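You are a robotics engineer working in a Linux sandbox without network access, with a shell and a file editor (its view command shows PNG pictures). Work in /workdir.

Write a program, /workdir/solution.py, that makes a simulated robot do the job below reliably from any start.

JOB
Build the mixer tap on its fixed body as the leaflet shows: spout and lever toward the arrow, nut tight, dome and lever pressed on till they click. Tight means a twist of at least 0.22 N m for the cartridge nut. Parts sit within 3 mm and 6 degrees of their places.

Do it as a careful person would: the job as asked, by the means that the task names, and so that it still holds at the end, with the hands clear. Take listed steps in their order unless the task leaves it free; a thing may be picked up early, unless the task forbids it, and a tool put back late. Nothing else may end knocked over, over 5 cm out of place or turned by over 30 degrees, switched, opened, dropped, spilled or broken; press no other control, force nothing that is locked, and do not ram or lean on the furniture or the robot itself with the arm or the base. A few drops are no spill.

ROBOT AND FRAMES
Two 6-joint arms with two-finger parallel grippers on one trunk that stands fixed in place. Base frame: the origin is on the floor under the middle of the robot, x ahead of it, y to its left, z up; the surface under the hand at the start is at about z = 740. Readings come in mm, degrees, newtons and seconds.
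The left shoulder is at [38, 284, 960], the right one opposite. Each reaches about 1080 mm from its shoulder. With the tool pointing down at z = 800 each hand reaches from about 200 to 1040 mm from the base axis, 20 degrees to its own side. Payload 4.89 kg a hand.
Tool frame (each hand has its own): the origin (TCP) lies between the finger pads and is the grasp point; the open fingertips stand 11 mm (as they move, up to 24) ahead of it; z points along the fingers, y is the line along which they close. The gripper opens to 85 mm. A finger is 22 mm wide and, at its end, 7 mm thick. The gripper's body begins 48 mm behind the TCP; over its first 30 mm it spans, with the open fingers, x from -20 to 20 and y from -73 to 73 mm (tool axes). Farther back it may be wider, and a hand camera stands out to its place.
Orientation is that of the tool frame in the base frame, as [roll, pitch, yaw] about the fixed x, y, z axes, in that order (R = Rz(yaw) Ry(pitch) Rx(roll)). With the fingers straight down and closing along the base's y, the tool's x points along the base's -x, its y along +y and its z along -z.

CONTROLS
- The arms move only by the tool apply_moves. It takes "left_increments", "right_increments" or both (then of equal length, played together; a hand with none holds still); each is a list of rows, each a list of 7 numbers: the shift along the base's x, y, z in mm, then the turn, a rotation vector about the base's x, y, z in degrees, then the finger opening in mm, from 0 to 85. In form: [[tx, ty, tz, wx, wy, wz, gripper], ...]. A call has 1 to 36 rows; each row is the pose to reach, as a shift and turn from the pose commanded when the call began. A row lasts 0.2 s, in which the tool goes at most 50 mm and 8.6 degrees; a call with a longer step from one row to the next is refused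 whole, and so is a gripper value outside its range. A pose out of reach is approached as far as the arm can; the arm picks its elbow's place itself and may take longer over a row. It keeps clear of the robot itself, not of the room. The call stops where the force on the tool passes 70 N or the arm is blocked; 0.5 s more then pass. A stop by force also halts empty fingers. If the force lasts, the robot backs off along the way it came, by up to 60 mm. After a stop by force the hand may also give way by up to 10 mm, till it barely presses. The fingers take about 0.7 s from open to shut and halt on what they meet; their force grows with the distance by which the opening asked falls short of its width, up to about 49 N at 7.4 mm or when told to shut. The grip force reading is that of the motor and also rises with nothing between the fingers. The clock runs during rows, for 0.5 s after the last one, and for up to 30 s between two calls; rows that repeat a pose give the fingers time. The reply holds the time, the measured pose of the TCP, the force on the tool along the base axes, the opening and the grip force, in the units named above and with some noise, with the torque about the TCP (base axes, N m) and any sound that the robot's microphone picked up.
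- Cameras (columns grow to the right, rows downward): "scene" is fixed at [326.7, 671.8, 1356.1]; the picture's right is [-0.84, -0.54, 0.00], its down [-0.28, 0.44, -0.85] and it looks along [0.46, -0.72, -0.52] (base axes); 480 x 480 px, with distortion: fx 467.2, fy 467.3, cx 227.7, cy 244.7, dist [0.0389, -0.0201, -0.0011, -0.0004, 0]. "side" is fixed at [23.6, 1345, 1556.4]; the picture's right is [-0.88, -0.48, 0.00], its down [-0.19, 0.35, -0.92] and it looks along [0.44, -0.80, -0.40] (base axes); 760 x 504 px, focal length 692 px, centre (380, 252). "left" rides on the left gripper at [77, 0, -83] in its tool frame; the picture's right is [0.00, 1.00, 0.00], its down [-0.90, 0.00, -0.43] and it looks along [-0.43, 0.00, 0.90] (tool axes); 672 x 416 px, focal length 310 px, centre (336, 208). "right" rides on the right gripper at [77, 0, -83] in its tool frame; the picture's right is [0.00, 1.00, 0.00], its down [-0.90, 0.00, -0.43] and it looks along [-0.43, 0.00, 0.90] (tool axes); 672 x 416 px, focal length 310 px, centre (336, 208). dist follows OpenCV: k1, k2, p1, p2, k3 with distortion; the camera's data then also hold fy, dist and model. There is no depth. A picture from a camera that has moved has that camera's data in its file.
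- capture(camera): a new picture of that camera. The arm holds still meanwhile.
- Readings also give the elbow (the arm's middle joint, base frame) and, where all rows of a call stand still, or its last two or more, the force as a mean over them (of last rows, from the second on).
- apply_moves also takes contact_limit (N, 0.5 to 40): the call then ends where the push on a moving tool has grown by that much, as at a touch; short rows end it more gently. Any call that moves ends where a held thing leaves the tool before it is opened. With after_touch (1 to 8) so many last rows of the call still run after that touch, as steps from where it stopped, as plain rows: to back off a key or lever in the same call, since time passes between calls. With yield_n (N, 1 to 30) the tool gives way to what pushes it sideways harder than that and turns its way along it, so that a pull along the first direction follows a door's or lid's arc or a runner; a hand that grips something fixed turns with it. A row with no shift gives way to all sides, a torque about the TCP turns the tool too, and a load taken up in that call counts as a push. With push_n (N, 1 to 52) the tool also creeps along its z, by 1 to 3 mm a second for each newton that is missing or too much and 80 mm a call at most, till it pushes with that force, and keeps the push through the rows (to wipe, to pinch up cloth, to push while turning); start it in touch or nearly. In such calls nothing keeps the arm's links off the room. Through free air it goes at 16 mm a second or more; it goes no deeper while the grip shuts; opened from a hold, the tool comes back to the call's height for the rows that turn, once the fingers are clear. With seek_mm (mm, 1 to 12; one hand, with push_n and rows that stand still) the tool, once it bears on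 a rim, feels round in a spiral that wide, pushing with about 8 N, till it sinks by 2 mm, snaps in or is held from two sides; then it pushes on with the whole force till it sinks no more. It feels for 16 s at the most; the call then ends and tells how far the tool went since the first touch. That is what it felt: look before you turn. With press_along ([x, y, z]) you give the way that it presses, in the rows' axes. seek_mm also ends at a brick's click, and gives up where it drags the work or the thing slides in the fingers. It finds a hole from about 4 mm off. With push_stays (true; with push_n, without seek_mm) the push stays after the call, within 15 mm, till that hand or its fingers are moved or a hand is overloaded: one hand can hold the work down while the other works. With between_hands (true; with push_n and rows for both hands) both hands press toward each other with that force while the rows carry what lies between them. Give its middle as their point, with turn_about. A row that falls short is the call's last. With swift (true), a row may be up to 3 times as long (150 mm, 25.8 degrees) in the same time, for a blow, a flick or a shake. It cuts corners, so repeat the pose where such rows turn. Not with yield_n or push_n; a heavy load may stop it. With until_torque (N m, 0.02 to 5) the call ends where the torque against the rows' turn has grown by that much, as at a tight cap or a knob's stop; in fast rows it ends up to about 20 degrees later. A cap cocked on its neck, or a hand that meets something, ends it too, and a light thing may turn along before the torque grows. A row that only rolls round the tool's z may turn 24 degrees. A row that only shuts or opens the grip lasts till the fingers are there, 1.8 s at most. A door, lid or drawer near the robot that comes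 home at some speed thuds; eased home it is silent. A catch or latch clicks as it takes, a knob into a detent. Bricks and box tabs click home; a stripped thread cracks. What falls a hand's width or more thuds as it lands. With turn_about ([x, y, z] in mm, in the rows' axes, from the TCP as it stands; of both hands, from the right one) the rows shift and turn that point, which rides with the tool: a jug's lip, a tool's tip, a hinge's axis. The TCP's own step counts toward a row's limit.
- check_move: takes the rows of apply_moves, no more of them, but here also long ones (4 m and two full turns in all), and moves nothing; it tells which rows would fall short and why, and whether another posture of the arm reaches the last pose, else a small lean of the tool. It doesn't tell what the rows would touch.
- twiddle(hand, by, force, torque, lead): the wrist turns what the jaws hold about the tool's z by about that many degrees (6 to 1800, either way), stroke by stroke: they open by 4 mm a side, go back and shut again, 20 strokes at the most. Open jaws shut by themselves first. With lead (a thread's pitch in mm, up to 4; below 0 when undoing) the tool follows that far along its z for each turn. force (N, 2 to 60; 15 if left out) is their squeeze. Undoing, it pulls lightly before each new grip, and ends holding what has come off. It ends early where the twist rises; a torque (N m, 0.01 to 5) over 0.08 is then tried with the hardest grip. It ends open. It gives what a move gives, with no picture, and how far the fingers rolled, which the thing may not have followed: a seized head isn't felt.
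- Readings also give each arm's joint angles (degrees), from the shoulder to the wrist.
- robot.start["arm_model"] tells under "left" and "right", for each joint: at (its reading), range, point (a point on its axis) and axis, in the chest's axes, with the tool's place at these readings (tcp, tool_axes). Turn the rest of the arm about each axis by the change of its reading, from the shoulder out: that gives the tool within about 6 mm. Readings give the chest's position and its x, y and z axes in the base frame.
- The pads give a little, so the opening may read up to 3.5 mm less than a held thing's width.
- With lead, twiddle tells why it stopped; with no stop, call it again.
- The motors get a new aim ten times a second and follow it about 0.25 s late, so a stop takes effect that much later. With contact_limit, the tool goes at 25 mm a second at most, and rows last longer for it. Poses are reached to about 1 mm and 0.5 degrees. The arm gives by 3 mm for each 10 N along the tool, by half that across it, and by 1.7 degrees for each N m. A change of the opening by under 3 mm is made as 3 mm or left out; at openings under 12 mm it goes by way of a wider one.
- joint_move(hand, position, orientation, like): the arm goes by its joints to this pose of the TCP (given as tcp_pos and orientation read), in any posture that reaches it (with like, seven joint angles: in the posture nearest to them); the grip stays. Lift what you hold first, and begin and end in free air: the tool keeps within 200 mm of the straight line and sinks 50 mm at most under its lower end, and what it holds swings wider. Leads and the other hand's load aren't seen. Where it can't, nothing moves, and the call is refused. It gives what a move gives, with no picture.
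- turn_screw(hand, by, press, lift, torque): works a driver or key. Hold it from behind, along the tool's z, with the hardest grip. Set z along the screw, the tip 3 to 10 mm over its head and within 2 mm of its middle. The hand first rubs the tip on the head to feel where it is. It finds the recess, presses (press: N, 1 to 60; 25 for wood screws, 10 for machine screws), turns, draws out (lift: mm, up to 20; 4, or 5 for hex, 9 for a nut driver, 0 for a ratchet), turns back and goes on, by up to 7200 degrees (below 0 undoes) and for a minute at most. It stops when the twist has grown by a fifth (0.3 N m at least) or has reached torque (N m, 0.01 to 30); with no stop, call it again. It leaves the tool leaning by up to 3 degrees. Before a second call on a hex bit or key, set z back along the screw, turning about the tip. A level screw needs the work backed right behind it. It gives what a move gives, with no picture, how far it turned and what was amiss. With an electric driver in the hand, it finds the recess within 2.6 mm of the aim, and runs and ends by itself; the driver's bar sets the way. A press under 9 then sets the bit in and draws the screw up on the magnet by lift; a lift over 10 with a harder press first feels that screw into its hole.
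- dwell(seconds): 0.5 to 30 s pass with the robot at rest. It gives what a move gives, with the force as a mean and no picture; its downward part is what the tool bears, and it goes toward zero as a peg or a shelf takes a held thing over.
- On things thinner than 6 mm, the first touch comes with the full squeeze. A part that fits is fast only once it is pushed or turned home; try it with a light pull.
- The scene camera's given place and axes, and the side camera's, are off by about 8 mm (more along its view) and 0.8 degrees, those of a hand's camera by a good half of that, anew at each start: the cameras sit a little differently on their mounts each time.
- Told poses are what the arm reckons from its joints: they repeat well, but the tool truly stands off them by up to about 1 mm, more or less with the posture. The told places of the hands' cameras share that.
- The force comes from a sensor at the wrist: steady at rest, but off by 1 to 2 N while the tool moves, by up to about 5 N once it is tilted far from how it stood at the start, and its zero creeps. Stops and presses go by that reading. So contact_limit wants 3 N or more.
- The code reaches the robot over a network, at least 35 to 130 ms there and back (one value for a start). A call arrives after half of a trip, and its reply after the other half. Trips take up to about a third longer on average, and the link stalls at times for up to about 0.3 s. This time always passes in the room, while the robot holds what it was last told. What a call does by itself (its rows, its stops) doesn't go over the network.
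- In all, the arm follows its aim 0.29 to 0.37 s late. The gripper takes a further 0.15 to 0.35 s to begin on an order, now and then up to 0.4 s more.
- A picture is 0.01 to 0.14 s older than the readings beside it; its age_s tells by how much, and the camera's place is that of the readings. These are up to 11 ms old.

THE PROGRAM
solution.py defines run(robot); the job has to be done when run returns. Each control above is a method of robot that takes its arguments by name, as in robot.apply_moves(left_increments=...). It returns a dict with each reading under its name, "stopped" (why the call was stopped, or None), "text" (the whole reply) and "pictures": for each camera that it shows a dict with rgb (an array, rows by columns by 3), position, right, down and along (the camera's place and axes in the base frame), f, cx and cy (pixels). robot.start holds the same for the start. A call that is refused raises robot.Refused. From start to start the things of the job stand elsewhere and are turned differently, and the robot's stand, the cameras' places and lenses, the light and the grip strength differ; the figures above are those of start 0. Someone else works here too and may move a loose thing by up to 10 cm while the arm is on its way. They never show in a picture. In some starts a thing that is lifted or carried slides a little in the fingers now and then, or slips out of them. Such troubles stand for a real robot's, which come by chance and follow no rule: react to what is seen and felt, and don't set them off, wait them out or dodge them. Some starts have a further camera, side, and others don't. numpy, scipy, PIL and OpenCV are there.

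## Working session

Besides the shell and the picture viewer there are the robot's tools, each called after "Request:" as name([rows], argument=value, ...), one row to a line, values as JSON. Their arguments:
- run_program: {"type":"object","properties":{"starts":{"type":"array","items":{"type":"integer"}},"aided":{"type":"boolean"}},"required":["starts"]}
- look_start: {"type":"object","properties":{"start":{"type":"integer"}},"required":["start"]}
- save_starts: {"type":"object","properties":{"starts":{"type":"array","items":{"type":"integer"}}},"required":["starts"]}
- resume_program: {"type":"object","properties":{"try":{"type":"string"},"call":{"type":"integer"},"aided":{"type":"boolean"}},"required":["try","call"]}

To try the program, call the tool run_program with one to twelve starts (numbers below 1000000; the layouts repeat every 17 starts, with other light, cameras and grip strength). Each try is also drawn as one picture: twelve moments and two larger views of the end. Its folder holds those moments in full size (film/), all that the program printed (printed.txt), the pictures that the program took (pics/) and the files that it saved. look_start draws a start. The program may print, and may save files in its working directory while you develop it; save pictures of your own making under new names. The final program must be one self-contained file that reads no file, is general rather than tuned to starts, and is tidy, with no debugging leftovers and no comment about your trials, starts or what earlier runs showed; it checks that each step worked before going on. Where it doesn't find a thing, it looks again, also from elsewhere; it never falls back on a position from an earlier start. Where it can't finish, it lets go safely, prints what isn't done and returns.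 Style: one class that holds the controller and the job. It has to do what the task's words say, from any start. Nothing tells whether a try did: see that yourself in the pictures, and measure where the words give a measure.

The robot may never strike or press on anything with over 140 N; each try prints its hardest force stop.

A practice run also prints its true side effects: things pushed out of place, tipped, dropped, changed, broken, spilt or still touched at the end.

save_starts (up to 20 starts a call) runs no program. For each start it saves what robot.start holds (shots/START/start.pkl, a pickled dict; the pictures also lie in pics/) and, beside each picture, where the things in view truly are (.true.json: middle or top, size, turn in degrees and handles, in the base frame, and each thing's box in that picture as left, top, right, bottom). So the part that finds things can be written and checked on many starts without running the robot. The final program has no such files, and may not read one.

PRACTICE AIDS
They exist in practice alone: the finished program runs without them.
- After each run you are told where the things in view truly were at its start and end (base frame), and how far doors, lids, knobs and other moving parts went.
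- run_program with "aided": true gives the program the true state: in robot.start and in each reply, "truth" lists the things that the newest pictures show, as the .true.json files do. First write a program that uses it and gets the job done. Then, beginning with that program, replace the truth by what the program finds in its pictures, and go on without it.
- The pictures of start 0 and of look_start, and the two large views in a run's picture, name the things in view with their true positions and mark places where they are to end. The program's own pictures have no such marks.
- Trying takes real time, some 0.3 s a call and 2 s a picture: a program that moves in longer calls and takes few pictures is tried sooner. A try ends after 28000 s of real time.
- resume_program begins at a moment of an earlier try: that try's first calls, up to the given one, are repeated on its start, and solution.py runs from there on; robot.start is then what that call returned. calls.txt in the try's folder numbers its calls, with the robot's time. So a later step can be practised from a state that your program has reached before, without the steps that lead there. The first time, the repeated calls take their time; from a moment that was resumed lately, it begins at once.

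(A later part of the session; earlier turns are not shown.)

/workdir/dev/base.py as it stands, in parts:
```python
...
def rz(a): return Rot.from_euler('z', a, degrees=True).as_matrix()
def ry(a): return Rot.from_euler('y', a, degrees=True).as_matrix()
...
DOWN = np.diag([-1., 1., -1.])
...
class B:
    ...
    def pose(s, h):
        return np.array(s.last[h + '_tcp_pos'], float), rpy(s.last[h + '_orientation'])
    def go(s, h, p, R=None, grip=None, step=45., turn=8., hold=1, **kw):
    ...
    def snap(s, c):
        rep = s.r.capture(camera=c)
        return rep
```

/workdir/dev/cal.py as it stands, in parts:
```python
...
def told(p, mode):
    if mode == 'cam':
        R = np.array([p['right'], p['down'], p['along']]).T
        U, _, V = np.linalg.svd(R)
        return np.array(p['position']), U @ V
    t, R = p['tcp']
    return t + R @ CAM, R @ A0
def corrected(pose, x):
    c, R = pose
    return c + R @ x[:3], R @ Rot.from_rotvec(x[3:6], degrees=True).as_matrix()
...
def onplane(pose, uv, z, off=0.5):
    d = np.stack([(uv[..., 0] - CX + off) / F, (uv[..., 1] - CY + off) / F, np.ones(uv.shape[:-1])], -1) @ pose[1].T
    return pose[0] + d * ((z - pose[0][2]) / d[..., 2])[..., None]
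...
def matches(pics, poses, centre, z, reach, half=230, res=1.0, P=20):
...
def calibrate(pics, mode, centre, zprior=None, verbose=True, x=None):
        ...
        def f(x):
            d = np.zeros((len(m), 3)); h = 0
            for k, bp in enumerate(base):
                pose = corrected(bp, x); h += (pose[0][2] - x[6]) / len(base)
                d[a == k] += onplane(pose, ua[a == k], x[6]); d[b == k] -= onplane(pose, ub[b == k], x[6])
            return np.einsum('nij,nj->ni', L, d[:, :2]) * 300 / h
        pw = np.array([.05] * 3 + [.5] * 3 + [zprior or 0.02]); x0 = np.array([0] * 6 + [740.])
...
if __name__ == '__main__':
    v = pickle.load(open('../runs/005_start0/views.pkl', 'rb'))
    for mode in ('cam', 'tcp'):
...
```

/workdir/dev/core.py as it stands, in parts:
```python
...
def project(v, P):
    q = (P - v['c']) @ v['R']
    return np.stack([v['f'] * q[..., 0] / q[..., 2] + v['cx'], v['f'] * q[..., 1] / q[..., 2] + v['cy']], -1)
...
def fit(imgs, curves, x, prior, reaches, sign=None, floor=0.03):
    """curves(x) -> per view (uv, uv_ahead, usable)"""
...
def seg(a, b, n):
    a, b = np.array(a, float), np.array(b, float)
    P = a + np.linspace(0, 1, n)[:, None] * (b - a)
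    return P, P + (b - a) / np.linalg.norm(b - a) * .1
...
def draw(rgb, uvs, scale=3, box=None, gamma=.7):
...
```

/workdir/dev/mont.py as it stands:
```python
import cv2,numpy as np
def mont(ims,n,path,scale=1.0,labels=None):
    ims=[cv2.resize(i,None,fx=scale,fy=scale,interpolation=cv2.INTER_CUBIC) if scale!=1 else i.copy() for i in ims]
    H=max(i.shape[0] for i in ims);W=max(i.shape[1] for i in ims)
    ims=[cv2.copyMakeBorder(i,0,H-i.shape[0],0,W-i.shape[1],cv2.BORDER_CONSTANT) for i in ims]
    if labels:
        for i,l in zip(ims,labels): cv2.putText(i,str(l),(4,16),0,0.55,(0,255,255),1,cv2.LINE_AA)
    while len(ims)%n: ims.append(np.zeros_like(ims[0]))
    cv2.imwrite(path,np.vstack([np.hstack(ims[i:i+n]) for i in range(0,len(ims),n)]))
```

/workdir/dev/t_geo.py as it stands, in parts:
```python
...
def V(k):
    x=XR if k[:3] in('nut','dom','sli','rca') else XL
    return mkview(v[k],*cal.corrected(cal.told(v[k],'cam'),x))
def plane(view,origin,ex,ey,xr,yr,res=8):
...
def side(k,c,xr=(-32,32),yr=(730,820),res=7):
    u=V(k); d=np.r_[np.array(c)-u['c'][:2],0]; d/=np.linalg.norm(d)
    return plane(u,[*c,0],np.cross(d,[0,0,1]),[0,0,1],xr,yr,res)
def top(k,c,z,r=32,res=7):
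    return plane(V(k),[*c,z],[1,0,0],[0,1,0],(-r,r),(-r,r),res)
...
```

View /tmp/a.png

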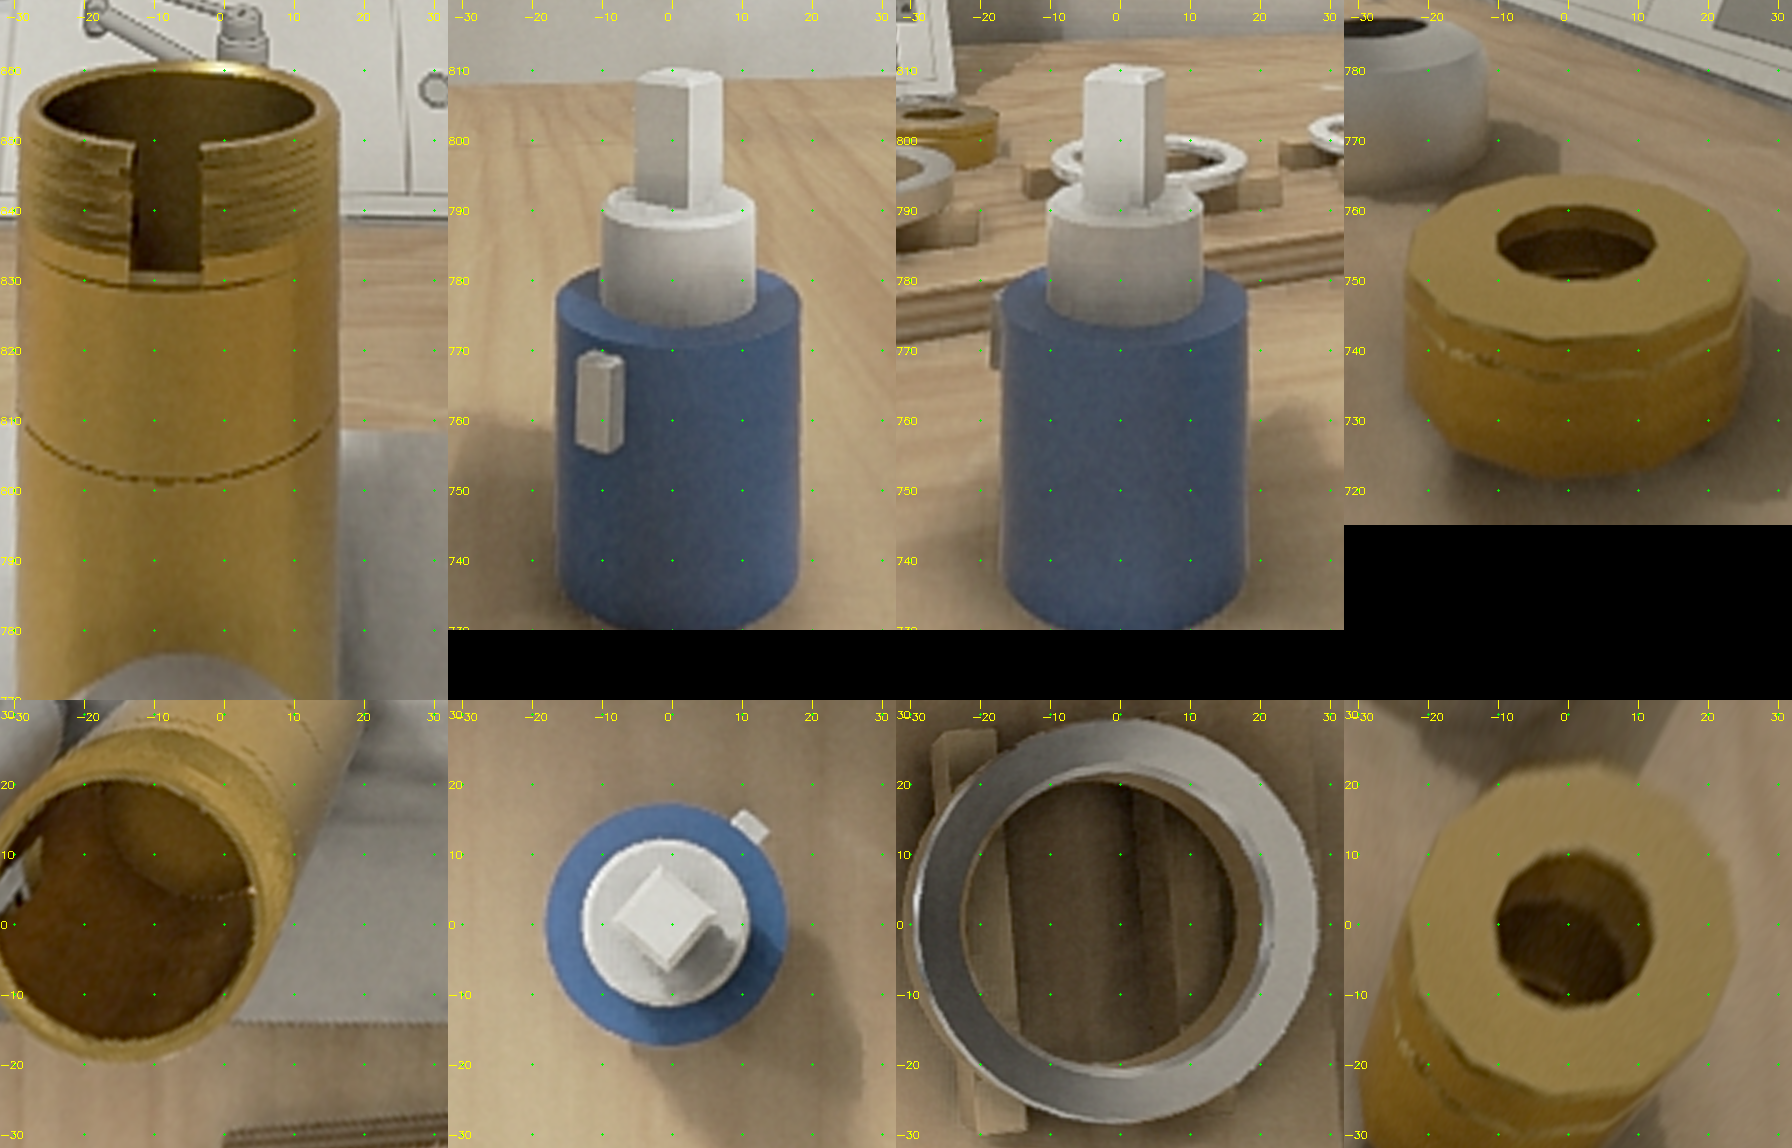

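```bash
cd /workdir/dev && cat > t_geo2.py <<'E'
from t_geo import *
def circ(r,z,n=60,a0=0,a1=360):
    a=np.radians(np.linspace(a0,a1,n,endpoint=False))
    f=lambda a: np.stack([r*np.cos(a),r*np.sin(a),0*a+z],1)
    return f(a),f(a+.005)
def sil(r,z0,z1,cam,n=12):
    d=np.hypot(*cam[:2]); b=np.arctan2(cam[1],cam[0]); h=np.arccos(min(r/d,1))
    o=[seg((r*np.cos(b+s*h),r*np.sin(b+s*h),z0),(r*np.cos(b+s*h),r*np.sin(b+s*h),z1),n) for s in(1,-1)]
    return np.vstack([k[0] for k in o]),np.vstack([k[1] for k in o])
def arc(r,z,cam,near,half=70,n=24):
    b=np.degrees(np.arctan2(cam[1],cam[0]))+(0 if near else 180)
    return circ(r,z,n,b-half,b+half)
def run(ks,model,x0,prior,reaches=(6,4,3,2,1.5,1.5),pose=None):
    vs=[V(k) for k in ks]
    def curves(x):
        out=[]
        t,R=(np.r_[x[:2],0],np.eye(3)) if pose is None else pose(x)
        for u in vs:
            m=model(x,(u['c']-t)@R)
            P=np.vstack([k[0] for k in m])@R.T+t;Q=np.vstack([k[1] for k in m])@R.T+t
            out.append((project(u,P),project(u,Q),np.ones(len(P),bool)))
        return out
    x,r,g=fit([u['img'] for u in vs],curves,x0,prior,reaches)
    print(ks,x.round(2),np.median(abs(r)).round(2))
    ims=[]
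    for u,c in zip(vs,curves(x)):
        lo=c[0].min(0)-10;hi=c[0].max(0)+10; s=min(8,int(480/max(hi-lo)*10)/10)
        ims.append(draw(u['rgb'],c[0],s,(*lo,*hi)))
    return ims
if __name__=='__main__':
    ims=[]
    ims+=run(['cal3','cal7','cal9','body0'],lambda x,c:[circ(x[3],x[2]),arc(x[4],x[5],c,False),sil(x[6],780,850,c),arc(x[6],x[7],c,True)],[775,120,855,18.5,21,854,21,770],[5]*8,(10,8,6,4,3,2,1.5))
    ims+=run(['ring0','ring1'],lambda x,c:[circ(x[3],x[2]),circ(x[4],x[2]),arc(x[5],x[2]-8,c,False,50)],[801,-38,769,22.5,28,21.5],[5]*6)
    ims+=run(['slip1'],lambda x,c:[circ(x[3],x[2]),circ(x[4],x[2])],[808,-123,765,21.5,26.5],[5,5,.1,5,5])
    ims+=run(['cart1','cart2'],lambda x,c:[circ(x[3],x[2]),sil(x[3],742,775,c),sil(x[4],779,790,c),arc(x[4],x[5],c,True),arc(x[3],x[6],c,True)],[676,-70,777.5,17.5,11,791,740],[5]*7)[:1]
    mont(ims,4,'/tmp/a.png')
    ims=[side('dome1',(982,67),yr=(725,790),xr=(-35,35)),top('dome1',(982,67),768,35),side('lev1',(850,303),yr=(715,790),xr=(-35,35)),top('lev0',(850,303),764,35)]
    mont(ims,4,'/tmp/b.png')
    a,b=cv2.imread('/tmp/a.png'),cv2.imread('/tmp/b.png'); w=min(a.shape[1],b.shape[1])
    cv2.imwrite('/tmp/a.png',np.vstack([a[:,:w],b[:,:w]]))
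E
python3 t_geo2.py
```

```text
['cal3', 'cal7', 'cal9', 'body0'] [774.85 120.55 858.29  17.77  17.69 858.37  20.96 768.46] 0.16
['ring0', 'ring1'] [800.61 -37.45 768.11  21.32  29.17  22.48] 0.27
['slip1'] [ 807.63 -124.6   765.     20.6    26.69] 0.25
['cart1', 'cart2'] [675.19 -70.21 777.49  17.36  11.04 790.91 740.9 ] 0.42
```

View /tmp/a.png

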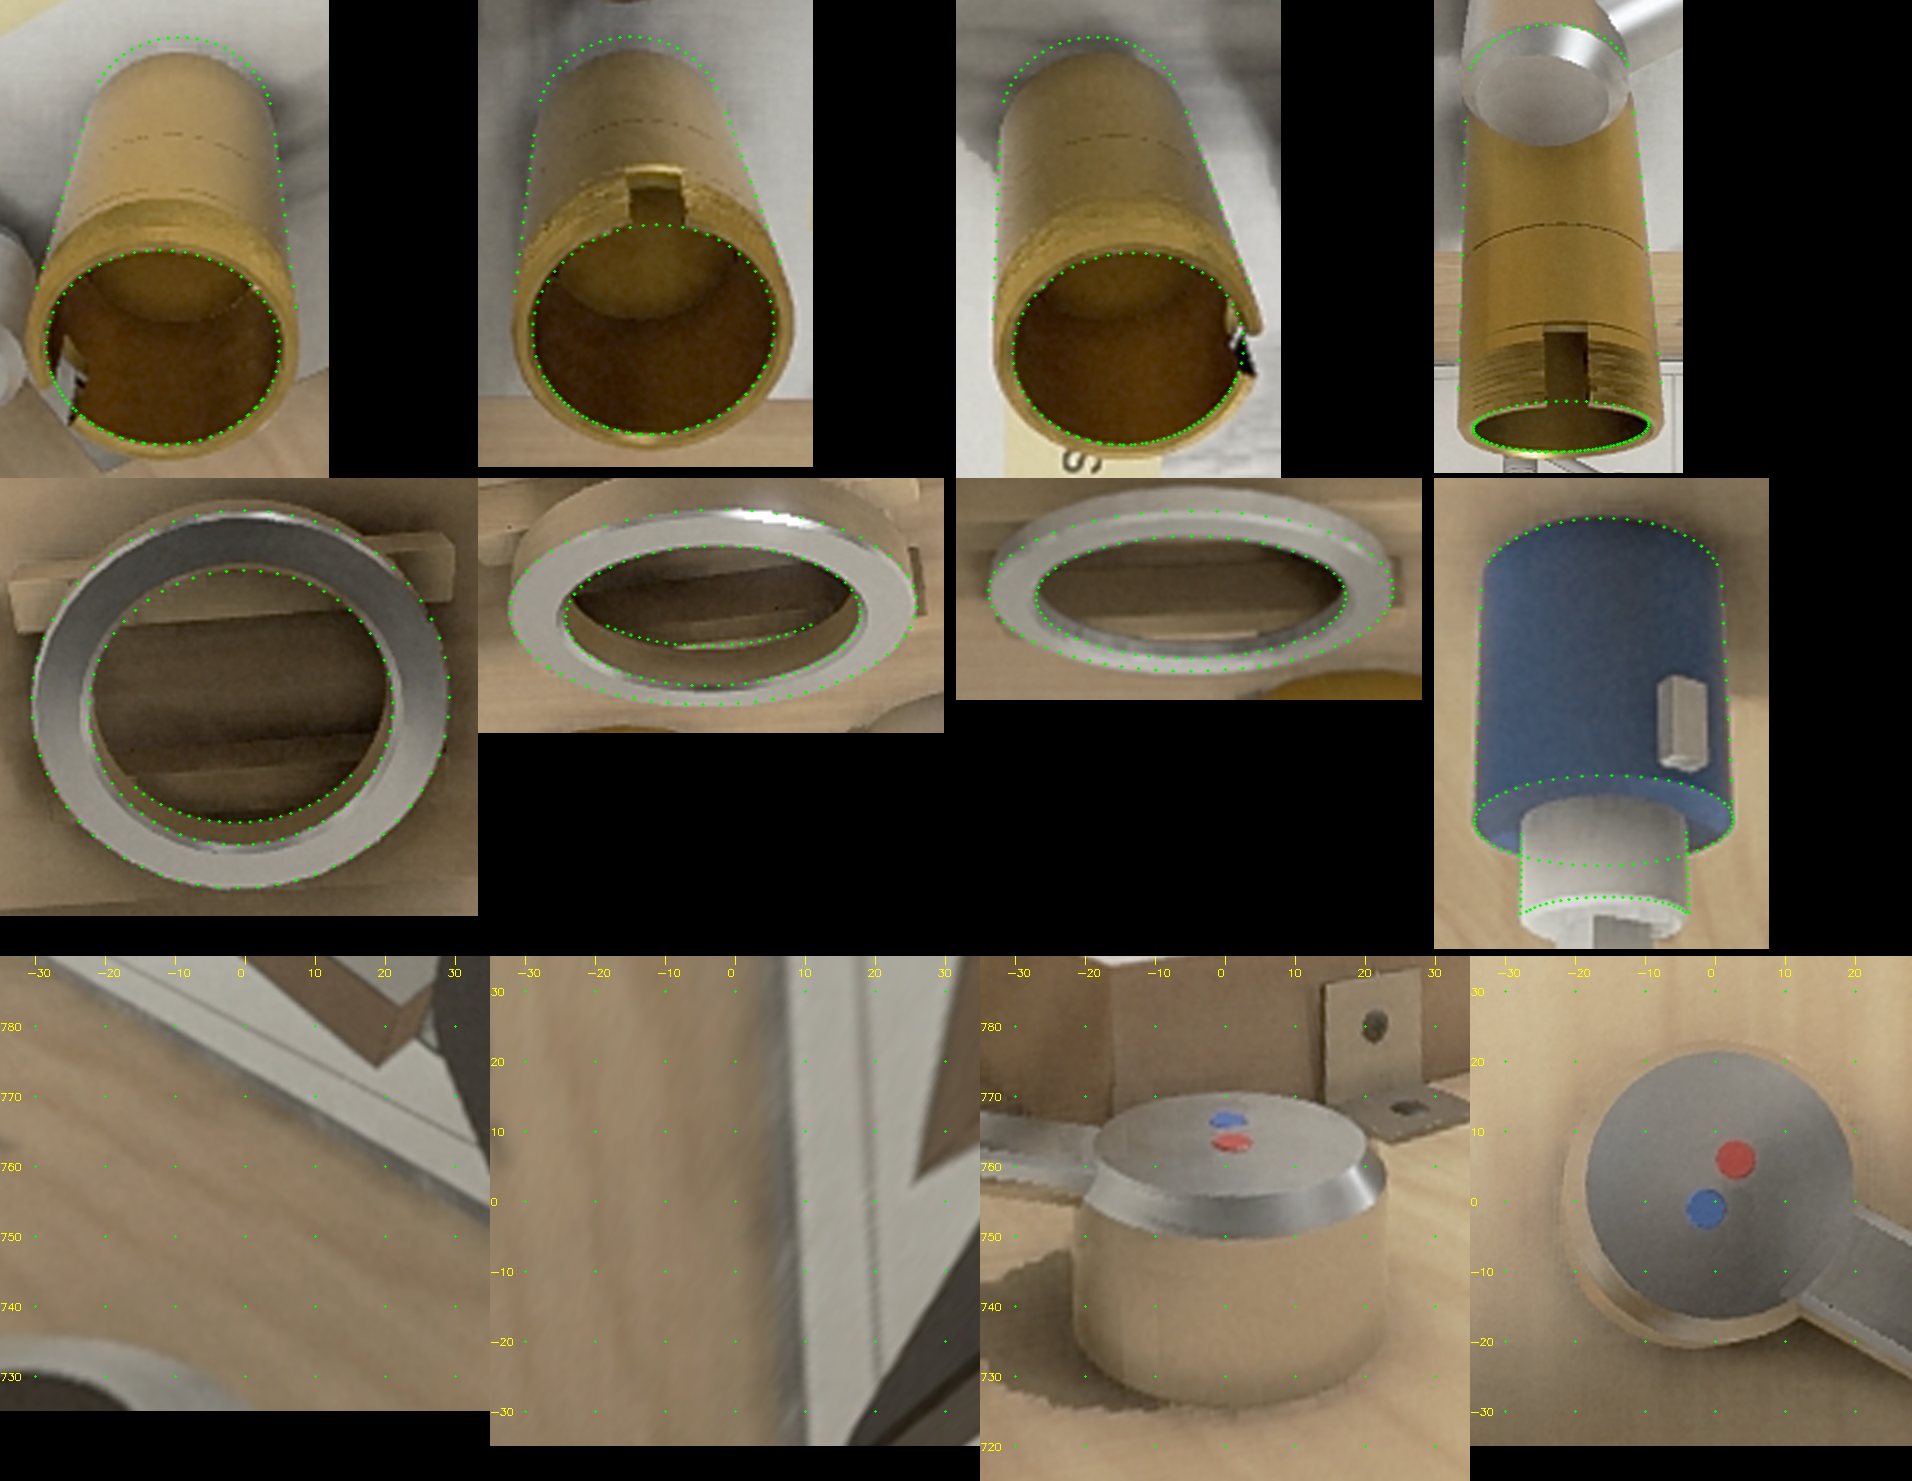

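```bash
cd /workdir/dev && cat > t_geo3.py <<'E'
from t_geo2 import *
for k in v:
    for t in v[k]['truth'] or []:
        if t['name']=='dome cover' and k[:3] in('nut','dom','sli','rca'): print(k,t['centre'])
ims=[side('dome1',(923,13),yr=(715,790),xr=(-35,35)),top('dome1',(923,13),768,35),side('nut1',(923,13),yr=(715,790),xr=(-35,35)),top('cal0',(923,13),768,35)]
mont(ims,4,'/tmp/b.png')
a=np.radians(110); e=np.array([np.cos(a),np.sin(a),0])
s1=plane(V('sp1'),[689,205,0],-e,[0,0,1],(-120,120),(725,850),4)
a=np.radians(149); e=np.array([np.cos(a),np.sin(a),0])
s2=plane(V('lev1'),[888,281,0],e,[0,0,1],(-80,80),(725,800),6)
s3=plane(V('cal9'),[774.85,120.55,774],[0,1,0],[-1,0,0],(-75,130),(-70,70),4.6)
s4=plane(V('lev2'),[888,281,770],e,np.cross([0,0,1],e),(-80,80),(-35,35),6)
mont([s1,s2,s3,s4],2,'/tmp/a.png')
a,b=cv2.imread('/tmp/a.png'),cv2.imread('/tmp/b.png'); w=min(a.shape[1],b.shape[1])
cv2.imwrite('/tmp/a.png',np.vstack([a[:,:w],b[:,:w]]))
E
python3 t_geo3.py
```

```text
nut0 [923.0, 13.0, 754.0]
nut1 [923.0, 13.0, 754.0]
nut2 [923.0, 13.0, 754.0]
dome0 [923.0, 13.0, 754.0]
dome1 [928.0, 18.0, 754.0]
slip0 [982.0, 67.0, 754.0]
slip1 [982.0, 67.0, 754.0]
rcal0 [982.0, 67.0, 754.0]
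rcal1 [982.0, 67.0, 754.0]
rcal2 [982.0, 67.0, 754.0]
rcal3 [982.0, 67.0, 754.0]
rcal4 [982.0, 67.0, 754.0]
rcal5 [982.0, 67.0, 754.0]
```

View /tmp/a.png

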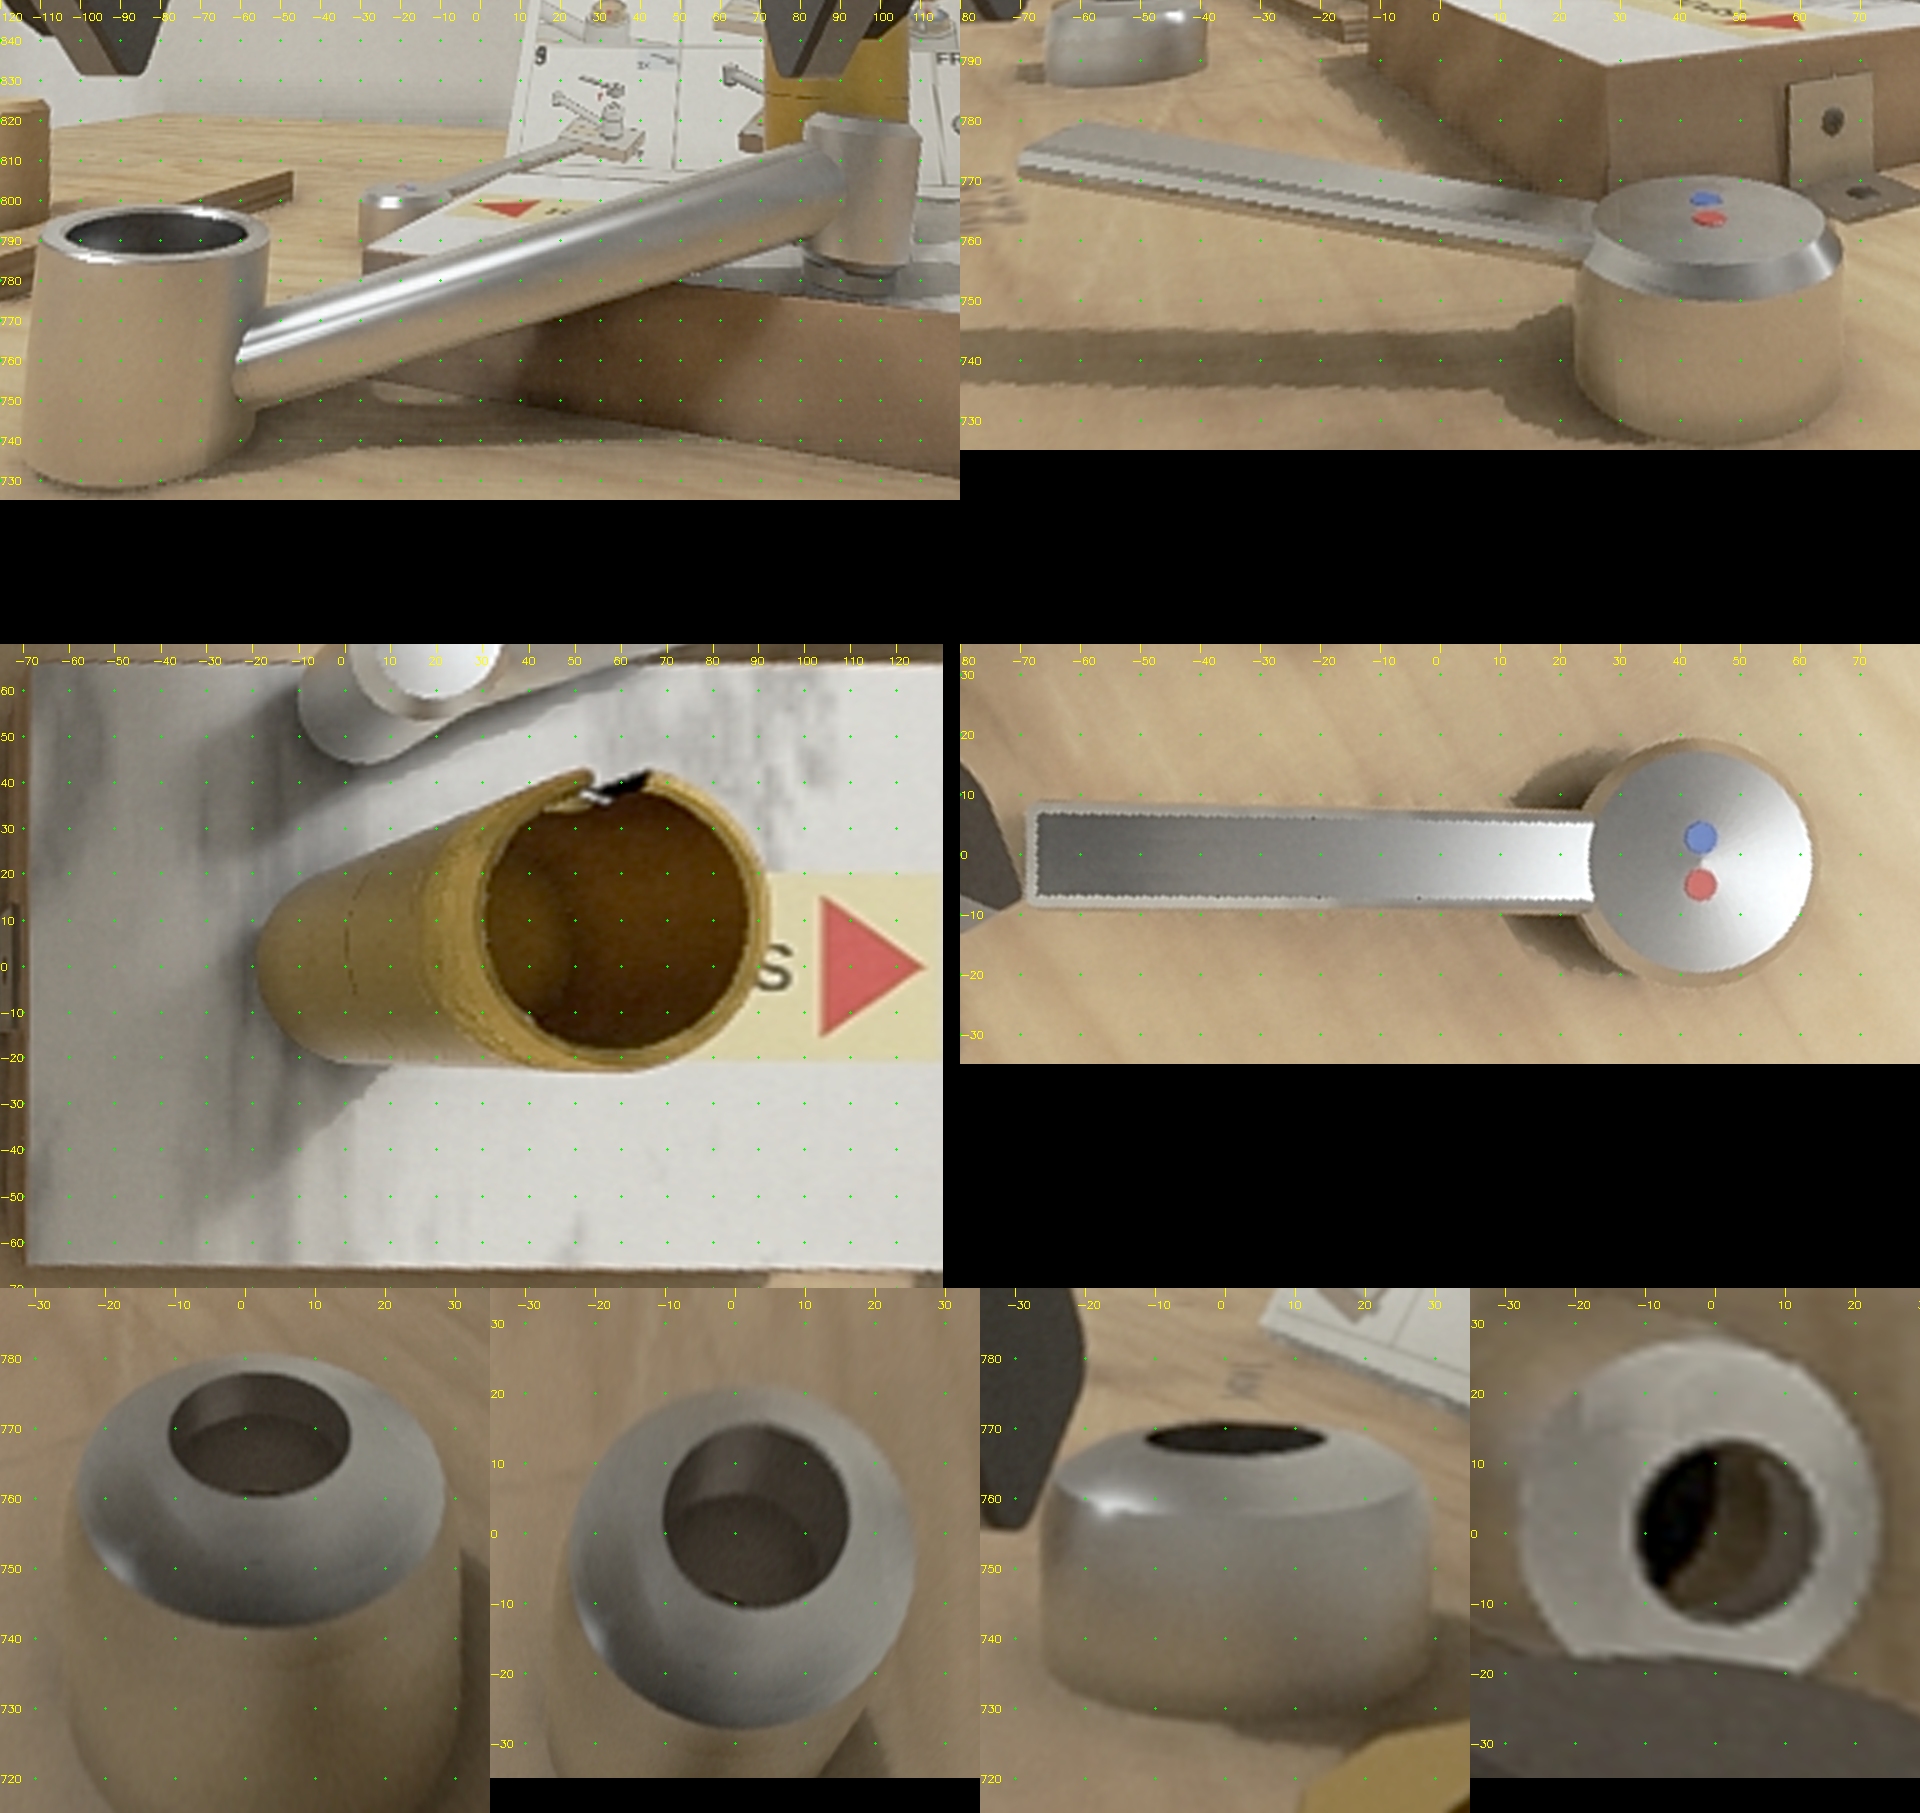

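```bash
cd /workdir && cat dev/base.py > solution.py; cat >> solution.py <<'E'

def run(robot):
    b = B(robot)
    def show(tag):
        r = b.last
        print(tag, round(r['time_s'],1), r['stopped'], r['left_tcp_pos'], r['left_orientation'], r['left_force'], r['left_gripper_width'], r['left_grasp_force'])
    def rel(d, n=1, hold=1, **kw):
        rows = [[*(np.array(d, float) * k / n), 0, 0, 0, b.grip['left']] for k in range(1, n + 1)]
        b.last = robot.apply_moves(left_increments=[[float(v) for v in r] for r in rows + [rows[-1]] * hold], **kw)
    b.go('left', [560, 330, 900], DOWN); show('go')
    for k in range(2): b.last = robot.dwell(seconds=0.5); show('dwell')
    for k in range(3): rel([0, 0, 0]); show('zero')
    for d in ([.3, 0, 0], [.3, 0, 0], [.3, 0, 0], [-.3, 0, 0], [-.3, 0, 0], [0, .3, 0], [0, -1, 0], [0, 0, -30], [0, 0, 30]):
        rel(d); show(d)
    for w in (85, 53, 10):
        b.go('left', [560, 330, 780], DOWN, grip=w, hold=5); show('above')
        rel([0, 0, -40], 10, contact_limit=4); show('touch')
        if w == 85: print(b.last['text'])
        b.last = robot.dwell(seconds=0.5); show('dwell')
        rel([0, 0, 0]); show('zero')
        rel([0, 0, -2]); show('-2')
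        rel([0, 0, -2]); show('-2')
        rel([0, 0, 10]); show('+10')
    b.go('left', [560, 330, 900], DOWN, grip=85); show('go')
E
```

```text
(no output)
```

Request:
run_program(starts=[0], aided=true)

```text
start 0: the program ran to its end; ended at 48 s after 37 calls; force stops 0; side effects: none; picture: runs/006_start0/film.png
truly, at the start (base frame, mm): base ring middle [801.0, -38.0, 765.0], turned -85.0 degrees; slip ring middle [808.0, -123.0, 763.0], turned -85.0 degrees; slip ring middle [815.0, -208.0, 763.0], turned -85.0 degrees; swivel spout middle [689.0, 205.0, 782.0], turned 110.0 degrees; tap cartridge middle [676.0, -70.0, 775.0], turned 139.0 degrees; cartridge nut middle [927.0, -81.0, 748.0], turned 172.0 degrees; dome cover middle [923.0, 13.0, 754.0], turned -92.0 degrees; tap lever middle [888.0, 281.0, 759.0], turned 149.0 degrees; ring rest middle [808.0, -123.0, 750.0], turned -85.0 degrees; spout peg middle [810.0, 450.0, 775.0], turned -90.0 degrees
truly, at the end (base frame, mm): base ring middle [801.0, -38.0, 765.0], turned -85.0 degrees; slip ring middle [808.0, -123.0, 763.0], turned -85.0 degrees; slip ring middle [815.0, -208.0, 763.0], turned -85.0 degrees; swivel spout middle [689.0, 205.0, 782.0], turned 110.0 degrees; tap cartridge middle [676.0, -70.0, 775.0], turned 139.0 degrees; cartridge nut middle [927.0, -81.0, 748.0], turned 172.0 degrees; dome cover middle [923.0, 13.0, 754.0], turned -92.0 degrees; tap lever middle [888.0, 281.0, 759.0], turned 149.0 degrees; spout peg middle [810.0, 450.0, 775.0], turned -90.0 degrees; ring rest middle [808.0, -123.0, 750.0], turned -85.0 degrees
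right_wrist_torque: [-0.05, 0.01, 0.01]
right_gripper_width: 85.1
right_grasp_force: 0.0
right_joint angles: [6.8, 5.9, 0.0, 98.5, 104.5, 90.2, 6.8]
right_elbow: [102.0, -407.9, 1383.1]
left joints allow a turn about the tool's z of: [170.0, -180.0]
chest position: [0.1, -0.0, 959.9]
chest axes: [[1.0, 0.0, 0.0], [0.0, 1.0, 0.0], [0.0, 0.0, 1.0]]
stopped in row 10 (left hand): the force on the tool changed by as much as was asked; the commanded pose now lies on the row's line, as far along as the tool got
dwell 23.1 None [560.1, 329.8, 750.8] [180.0, 0.0, 179.9] [0.4, 0.3, 0.4] 85.1 0.1
zero 24.2 None [560.1, 329.8, 750.8] [180.0, 0.0, 179.9] [0.3, 0.6, 0.1] 85.1 0.6
-2 25.3 None [560.1, 329.8, 750.8] [180.0, 0.0, 179.9] [-0.8, 0.4, 5.1] 85.1 0.4
-2 26.4 None [560.1, 329.8, 750.7] [180.0, 0.1, 179.9] [-2.1, 0.4, 10.4] 85.6 0.2
+10 27.5 None [560.0, 329.8, 756.9] [180.0, 0.0, 179.9] [0.5, -0.3, -1.2] 85.1 0.1
above 29.4 None [559.9, 329.9, 779.8] [-180.0, 0.0, -179.6] [0.2, 0.3, -0.8] 53.1 0.0
touch 31.4 stopped in row 7 (left hand): the force on the tool changed by as much as was asked; the commanded pose now lies on the row's line, as far along as the tool got [560.3, 329.5, 760.5] [-180.0, 0.0, -179.6] [0.6, -0.8, 0.3] 53.1 0.2
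dwell 32.4 None [560.3, 329.5, 760.5] [-180.0, 0.0, -179.6] [0.2, -0.7, -0.3] 53.1 0.1
zero 33.5 None [560.3, 329.5, 760.5] [-180.0, 0.0, -179.6] [0.1, -0.6, -0.3] 53.1 0.0
-2 34.6 None [560.3, 329.5, 760.5] [-180.0, 0.0, -179.6] [-0.9, -0.7, 4.6] 53.1 0.3
-2 35.7 None [560.3, 329.5, 760.4] [-180.0, 0.0, -179.6] [-2.3, -0.8, 9.8] 53.6 1.7
+10 36.8 None [559.7, 330.4, 766.4] [-180.0, 0.0, -179.6] [0.4, -0.6, -0.1] 53.1 0.0
above 38.7 None [560.3, 329.5, 780.0] [180.0, 0.0, -179.9] [0.3, -0.3, -0.6] 10.4 0.1
touch 40.5 stopped in row 6 (left hand): the force on the tool changed by as much as was asked; the commanded pose now lies on the row's line, as far along as the tool got [560.8, 329.3, 764.5] [180.0, 0.0, -179.9] [0.0, 0.1, -0.1] 10.4 0.0
dwell 41.6 None [560.8, 329.3, 764.5] [180.0, 0.0, -179.9] [0.2, -0.1, 0.0] 10.4 0.1
zero 42.7 None [560.8, 329.3, 764.5] [180.0, 0.0, -179.9] [0.1, 0.1, 0.2] 10.4 0.0
-2 43.8 None [560.7, 329.2, 764.5] [179.9, 0.1, -179.9] [1.1, 1.4, 4.7] 10.4 0.1
-2 44.9 None [560.7, 329.2, 764.5] [180.0, 0.0, -179.9] [-2.3, 0.1, 10.1] 10.4 0.0
+10 46.0 None [560.4, 329.5, 770.4] [180.0, 0.0, -179.9] [0.3, -0.2, -0.5] 10.4 0.0
go 48.1 None [559.6, 329.9, 900.2] [179.9, 0.0, 179.7] [0.5, 0.4, -1.1] 85.1 0.1
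```

```bash
cd /workdir && cat $(ls -d runs/* | tail -1)/printed.txt | grep -v '^right\|chest\|elbow'
```

```text
go 1.9 None [559.6, 329.8, 899.9] [180.0, 0.1, 179.9] [0.3, -0.2, -0.1] 85.1 0.0
dwell 3.0 None [559.6, 330.0, 899.8] [180.0, 0.0, 179.9] [0.6, -0.2, -0.2] 85.1 0.1
dwell 4.0 None [559.6, 329.9, 899.8] [180.0, 0.0, 179.9] [0.6, 0.0, 0.0] 85.1 0.0
zero 5.1 None [559.6, 330.0, 899.8] [180.0, 0.0, 179.9] [0.5, 0.0, 0.2] 85.1 0.0
zero 6.2 None [559.6, 330.0, 899.8] [180.0, 0.0, 179.9] [0.5, -0.2, 0.1] 85.1 0.0
zero 7.3 None [559.6, 329.9, 899.8] [180.0, 0.0, 179.9] [0.3, -0.1, 0.1] 85.1 0.0
[0.3, 0, 0] 8.4 None [560.8, 330.5, 899.8] [180.0, 0.0, 179.9] [0.1, 0.5, 0.1] 85.1 0.1
[0.3, 0, 0] 9.5 None [560.8, 330.5, 899.8] [180.0, 0.0, 179.9] [0.3, 0.3, 0.2] 85.1 0.0
[0.3, 0, 0] 10.6 None [560.8, 330.5, 899.8] [180.0, 0.0, 179.9] [0.1, 0.4, -0.2] 85.1 0.1
[-0.3, 0, 0] 11.7 None [560.8, 330.5, 899.8] [180.0, 0.0, 179.9] [0.1, 0.4, -0.1] 85.1 0.1
[-0.3, 0, 0] 12.8 None [560.8, 330.5, 899.8] [180.0, 0.0, 179.9] [0.5, 0.3, 0.1] 85.1 0.0
[0, 0.3, 0] 13.9 None [560.8, 330.5, 899.8] [180.0, 0.0, 179.9] [0.1, 0.5, 0.1] 85.1 0.0
[0, -1, 0] 15.0 None [559.7, 329.9, 899.9] [180.0, 0.0, 179.9] [0.2, 0.3, -0.4] 85.1 0.0
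[0, 0, -30] 16.1 None [560.0, 329.7, 870.0] [180.0, 0.0, 179.9] [0.4, 0.3, 0.3] 85.1 0.1
[0, 0, 30] 17.2 None [560.4, 329.8, 900.0] [180.0, 0.0, 179.9] [0.2, 0.5, -0.8] 85.1 0.0
above 19.5 None [559.7, 330.0, 780.1] [180.0, 0.0, 179.9] [0.2, 0.3, -0.2] 85.1 0.0
touch 22.0 stopped in row 10 (left hand): the force on the tool changed by as much as was asked; the commanded pose now lies on the row's line, as far along as the tool got [560.1, 329.8, 750.8] [180.0, 0.0, 179.9] [0.5, -0.2, 1.3] 85.1 0.1
time_s: 22.0
left_tcp_pos: [560.1, 329.8, 750.8]
left_orientation: [180.0, 0.0, 179.9]
left_force: [0.5, -0.2, 1.3]
left_wrist_torque: [0.0, 0.11, 0.02]
left_gripper_width: 85.1
left_grasp_force: 0.1
left_joint angles: [-5.1, 28.0, 0.0, 122.9, 150.9, 90.0, -5.1]
left joints allow a turn about the tool's z of: [170.0, -180.0]
stopped in row 10 (left hand): the force on the tool changed by as much as was asked; the commanded pose now lies on the row's line, as far along as the tool got
dwell 23.1 None [560.1, 329.8, 750.8] [180.0, 0.0, 179.9] [0.4, 0.3, 0.4] 85.1 0.1
zero 24.2 None [560.1, 329.8, 750.8] [180.0, 0.0, 179.9] [0.3, 0.6, 0.1] 85.1 0.6
-2 25.3 None [560.1, 329.8, 750.8] [180.0, 0.0, 179.9] [-0.8, 0.4, 5.1] 85.1 0.4
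-2 26.4 None [560.1, 329.8, 750.7] [180.0, 0.1, 179.9] [-2.1, 0.4, 10.4] 85.6 0.2
+10 27.5 None [560.0, 329.8, 756.9] [180.0, 0.0, 179.9] [0.5, -0.3, -1.2] 85.1 0.1
above 29.4 None [559.9, 329.9, 779.8] [-180.0, 0.0, -179.6] [0.2, 0.3, -0.8] 53.1 0.0
touch 31.4 stopped in row 7 (left hand): the force on the tool changed by as much as was asked; the commanded pose now lies on the row's line, as far along as the tool got [560.3, 329.5, 760.5] [-180.0, 0.0, -179.6] [0.6, -0.8, 0.3] 53.1 0.2
dwell 32.4 None [560.3, 329.5, 760.5] [-180.0, 0.0, -179.6] [0.2, -0.7, -0.3] 53.1 0.1
zero 33.5 None [560.3, 329.5, 760.5] [-180.0, 0.0, -179.6] [0.1, -0.6, -0.3] 53.1 0.0
-2 34.6 None [560.3, 329.5, 760.5] [-180.0, 0.0, -179.6] [-0.9, -0.7, 4.6] 53.1 0.3
-2 35.7 None [560.3, 329.5, 760.4] [-180.0, 0.0, -179.6] [-2.3, -0.8, 9.8] 53.6 1.7
+10 36.8 None [559.7, 330.4, 766.4] [-180.0, 0.0, -179.6] [0.4, -0.6, -0.1] 53.1 0.0
above 38.7 None [560.3, 329.5, 780.0] [180.0, 0.0, -179.9] [0.3, -0.3, -0.6] 10.4 0.1
touch 40.5 stopped in row 6 (left hand): the force on the tool changed by as much as was asked; the commanded pose now lies on the row's line, as far along as the tool got [560.8, 329.3, 764.5] [180.0, 0.0, -179.9] [0.0, 0.1, -0.1] 10.4 0.0
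dwell 41.6 None [560.8, 329.3, 764.5] [180.0, 0.0, -179.9] [0.2, -0.1, 0.0] 10.4 0.1
zero 42.7 None [560.8, 329.3, 764.5] [180.0, 0.0, -179.9] [0.1, 0.1, 0.2] 10.4 0.0
-2 43.8 None [560.7, 329.2, 764.5] [179.9, 0.1, -179.9] [1.1, 1.4, 4.7] 10.4 0.1
-2 44.9 None [560.7, 329.2, 764.5] [180.0, 0.0, -179.9] [-2.3, 0.1, 10.1] 10.4 0.0
+10 46.0 None [560.4, 329.5, 770.4] [180.0, 0.0, -179.9] [0.3, -0.2, -0.5] 10.4 0.0
go 48.1 None [559.6, 329.9, 900.2] [179.9, 0.0, 179.7] [0.5, 0.4, -1.1] 85.1 0.1
```

```bash
cd /workdir/dev && cat > t_alpha.py <<'E'
from cal import *
v = pickle.load(open('../runs/005_start0/views.pkl', 'rb'))
for names,centre,x in (([f'cal{k}' for k in range(12)],(787,115),np.array([-4.48,0.46,2.09,0.13,0.41,0.1,740.3])),([f'rcal{k}' for k in range(6)],(740,-150),np.array([-2.24,-3.4,9.13,-0.15,0.34,0.11,740]))):
    pics=[v[k] for k in names]
    A=[told(p,'cam') for p in pics];Bb=[told(p,'tcp') for p in pics]
    m=matches(pics,[corrected(b,x) for b in A],centre,x[6],4)
    a = np.array([k[0] for k in m]); b = np.array([k[1] for k in m]); ua = np.array([k[2] for k in m]); ub = np.array([k[3] for k in m]); L = np.array([k[4] for k in m])
    def f(x):
        d = np.zeros((len(m), 3)); h=0
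        for k,(p,q) in enumerate(zip(A,Bb)):
            bp=(p[0]+x[7]*(q[0]-p[0]), Rot.from_rotvec(x[8]*Rot.from_matrix(q[1]@p[1].T).as_rotvec()).as_matrix()@p[1])
            pose = corrected(bp, x); h += (pose[0][2] - x[6]) / len(A)
            d[a == k] += onplane(pose, ua[a == k], x[6]); d[b == k] -= onplane(pose, ub[b == k], x[6])
        return np.einsum('nij,nj->ni', L, d[:, :2]) * 300 / h
    x=np.r_[x,0,0]
    for s in (1,.5,.3,.3,.2,.2,.2,.2):
        r = f(x); w = np.repeat(1 / np.sqrt(1 + (r ** 2).sum(1) / s ** 2), 2) ** 1.5
        J = np.stack([(f(x + 1e-3 * e) - r).ravel() / 1e-3 for e in np.eye(9)], 1)
        x = x - np.linalg.lstsq(J * w[:, None], r.ravel() * w, rcond=None)[0]
    print(x.round(2),np.median(np.linalg.norm(f(x),axis=1)))
    for k,p,q,pic in zip(names,A,Bb,pics): print(k,(q[0]-p[0]).round(2),Rot.from_matrix(q[1]@p[1].T).as_rotvec(degrees=True).round(2))
E
python3 t_alpha.py
```

```text
[ -4.58   0.59   2.21   0.18   0.42   0.08 740.03   0.61   0.18] 0.2275421372912777
cal0 [ 0.45 -0.47  0.23] [-0.1  -0.04  0.06]
cal1 [ 0.3  -0.77  0.23] [-0.09  0.01  0.07]
cal2 [ 0.21 -0.23  0.47] [-0.17  0.06  0.03]
cal3 [ 0.49 -0.26  0.17] [-0.16  0.06  0.09]
cal4 [ 0.49 -0.57  0.47] [-0.16  0.02  0.01]
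cal5 [ 0.53 -0.66  0.12] [-0.11 -0.02  0.04]
cal6 [ 0.14 -0.6   0.24] [-0.05 -0.06  0.03]
cal7 [ 0.49 -0.5   0.27] [-0.05  0.03  0.04]
cal8 [ 0.62 -1.06  0.26] [-0.07 -0.03  0.02]
cal9 [ 0.31 -0.65  0.23] [-0.08  0.04  0.08]
cal10 [ 0.45 -0.83  0.43] [-0.04 -0.01  0.04]
cal11 [ 0.47 -0.73  0.49] [-0.02 -0.05  0.07]
[ -2.18  -3.45   6.55  -0.14   0.32   0.16 739.34   0.06   0.38] 0.21230668862143162
rcal0 [-0.5   0.27  0.4 ] [-0.02  0.01  0.11]
rcal1 [-0.42  0.71  0.23] [-0.17 -0.03  0.04]
rcal2 [-0.57  0.34  0.1 ] [-0.06 -0.04  0.04]
rcal3 [-0.51  0.06  0.13] [-0.04 -0.    0.1 ]
rcal4 [-0.55  0.13  0.25] [-0.08 -0.03  0.1 ]
rcal5 [-0.45  0.1   0.21] [-0.05  0.02  0.09]
```

```bash
cd /workdir && cat dev/base.py > solution.py; cat >> solution.py <<'E'

def run(robot):
    b = B(robot)
    out = {}
    def rec(name, h):
        rep = b.snap(h)
        pic = dict(rep['pictures'][h]); pic['tcp'] = b.pose(h); pic['truth'] = rep.get('truth')
        pic['w'] = b.last[h + '_gripper_width']
        out[name] = pic
    b.go('left', [480, 480, 1030], DOWN)
    for k, (x, y, z, yaw, tilt) in enumerate(((560, -160, 1000, 0, 0), (700, -20, 1000, -90, 0), (790, -160, 980, 0, 10), (720, -300, 1000, 90, 0), (640, -200, 920, 20, -20), (600, -200, 920, -20, 20))):
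        b.go('right', [x, y, z], rz(yaw) @ ry(-tilt) @ DOWN, hold=2); rec(f'R{k}', 'right')
    b.go('right', [480, -450, 1030], DOWN)
    for k, (x, y, z, yaw, tilt) in enumerate(((560, 460, 1000, 0, 0), (560, 140, 1000, 0, 0), (720, 120, 1000, 90, 0), (790, 140, 980, 0, 10), (810, 460, 980, 0, 10), (720, 560, 1000, -90, 0), (680, 300, 930, -20, -20), (620, 300, 930, 20, 20), (740, 300, 950, 140, 0), (740, 300, 950, -140, 0))):
        if k == 9: b.go('left', [x, y, z], DOWN)
        b.go('left', [x, y, z], rz(yaw) @ ry(-tilt) @ DOWN, hold=2); rec(f'L{k}', 'left')
    pickle.dump(out, open('views.pkl', 'wb'))
E
```

```text
(no output)
```

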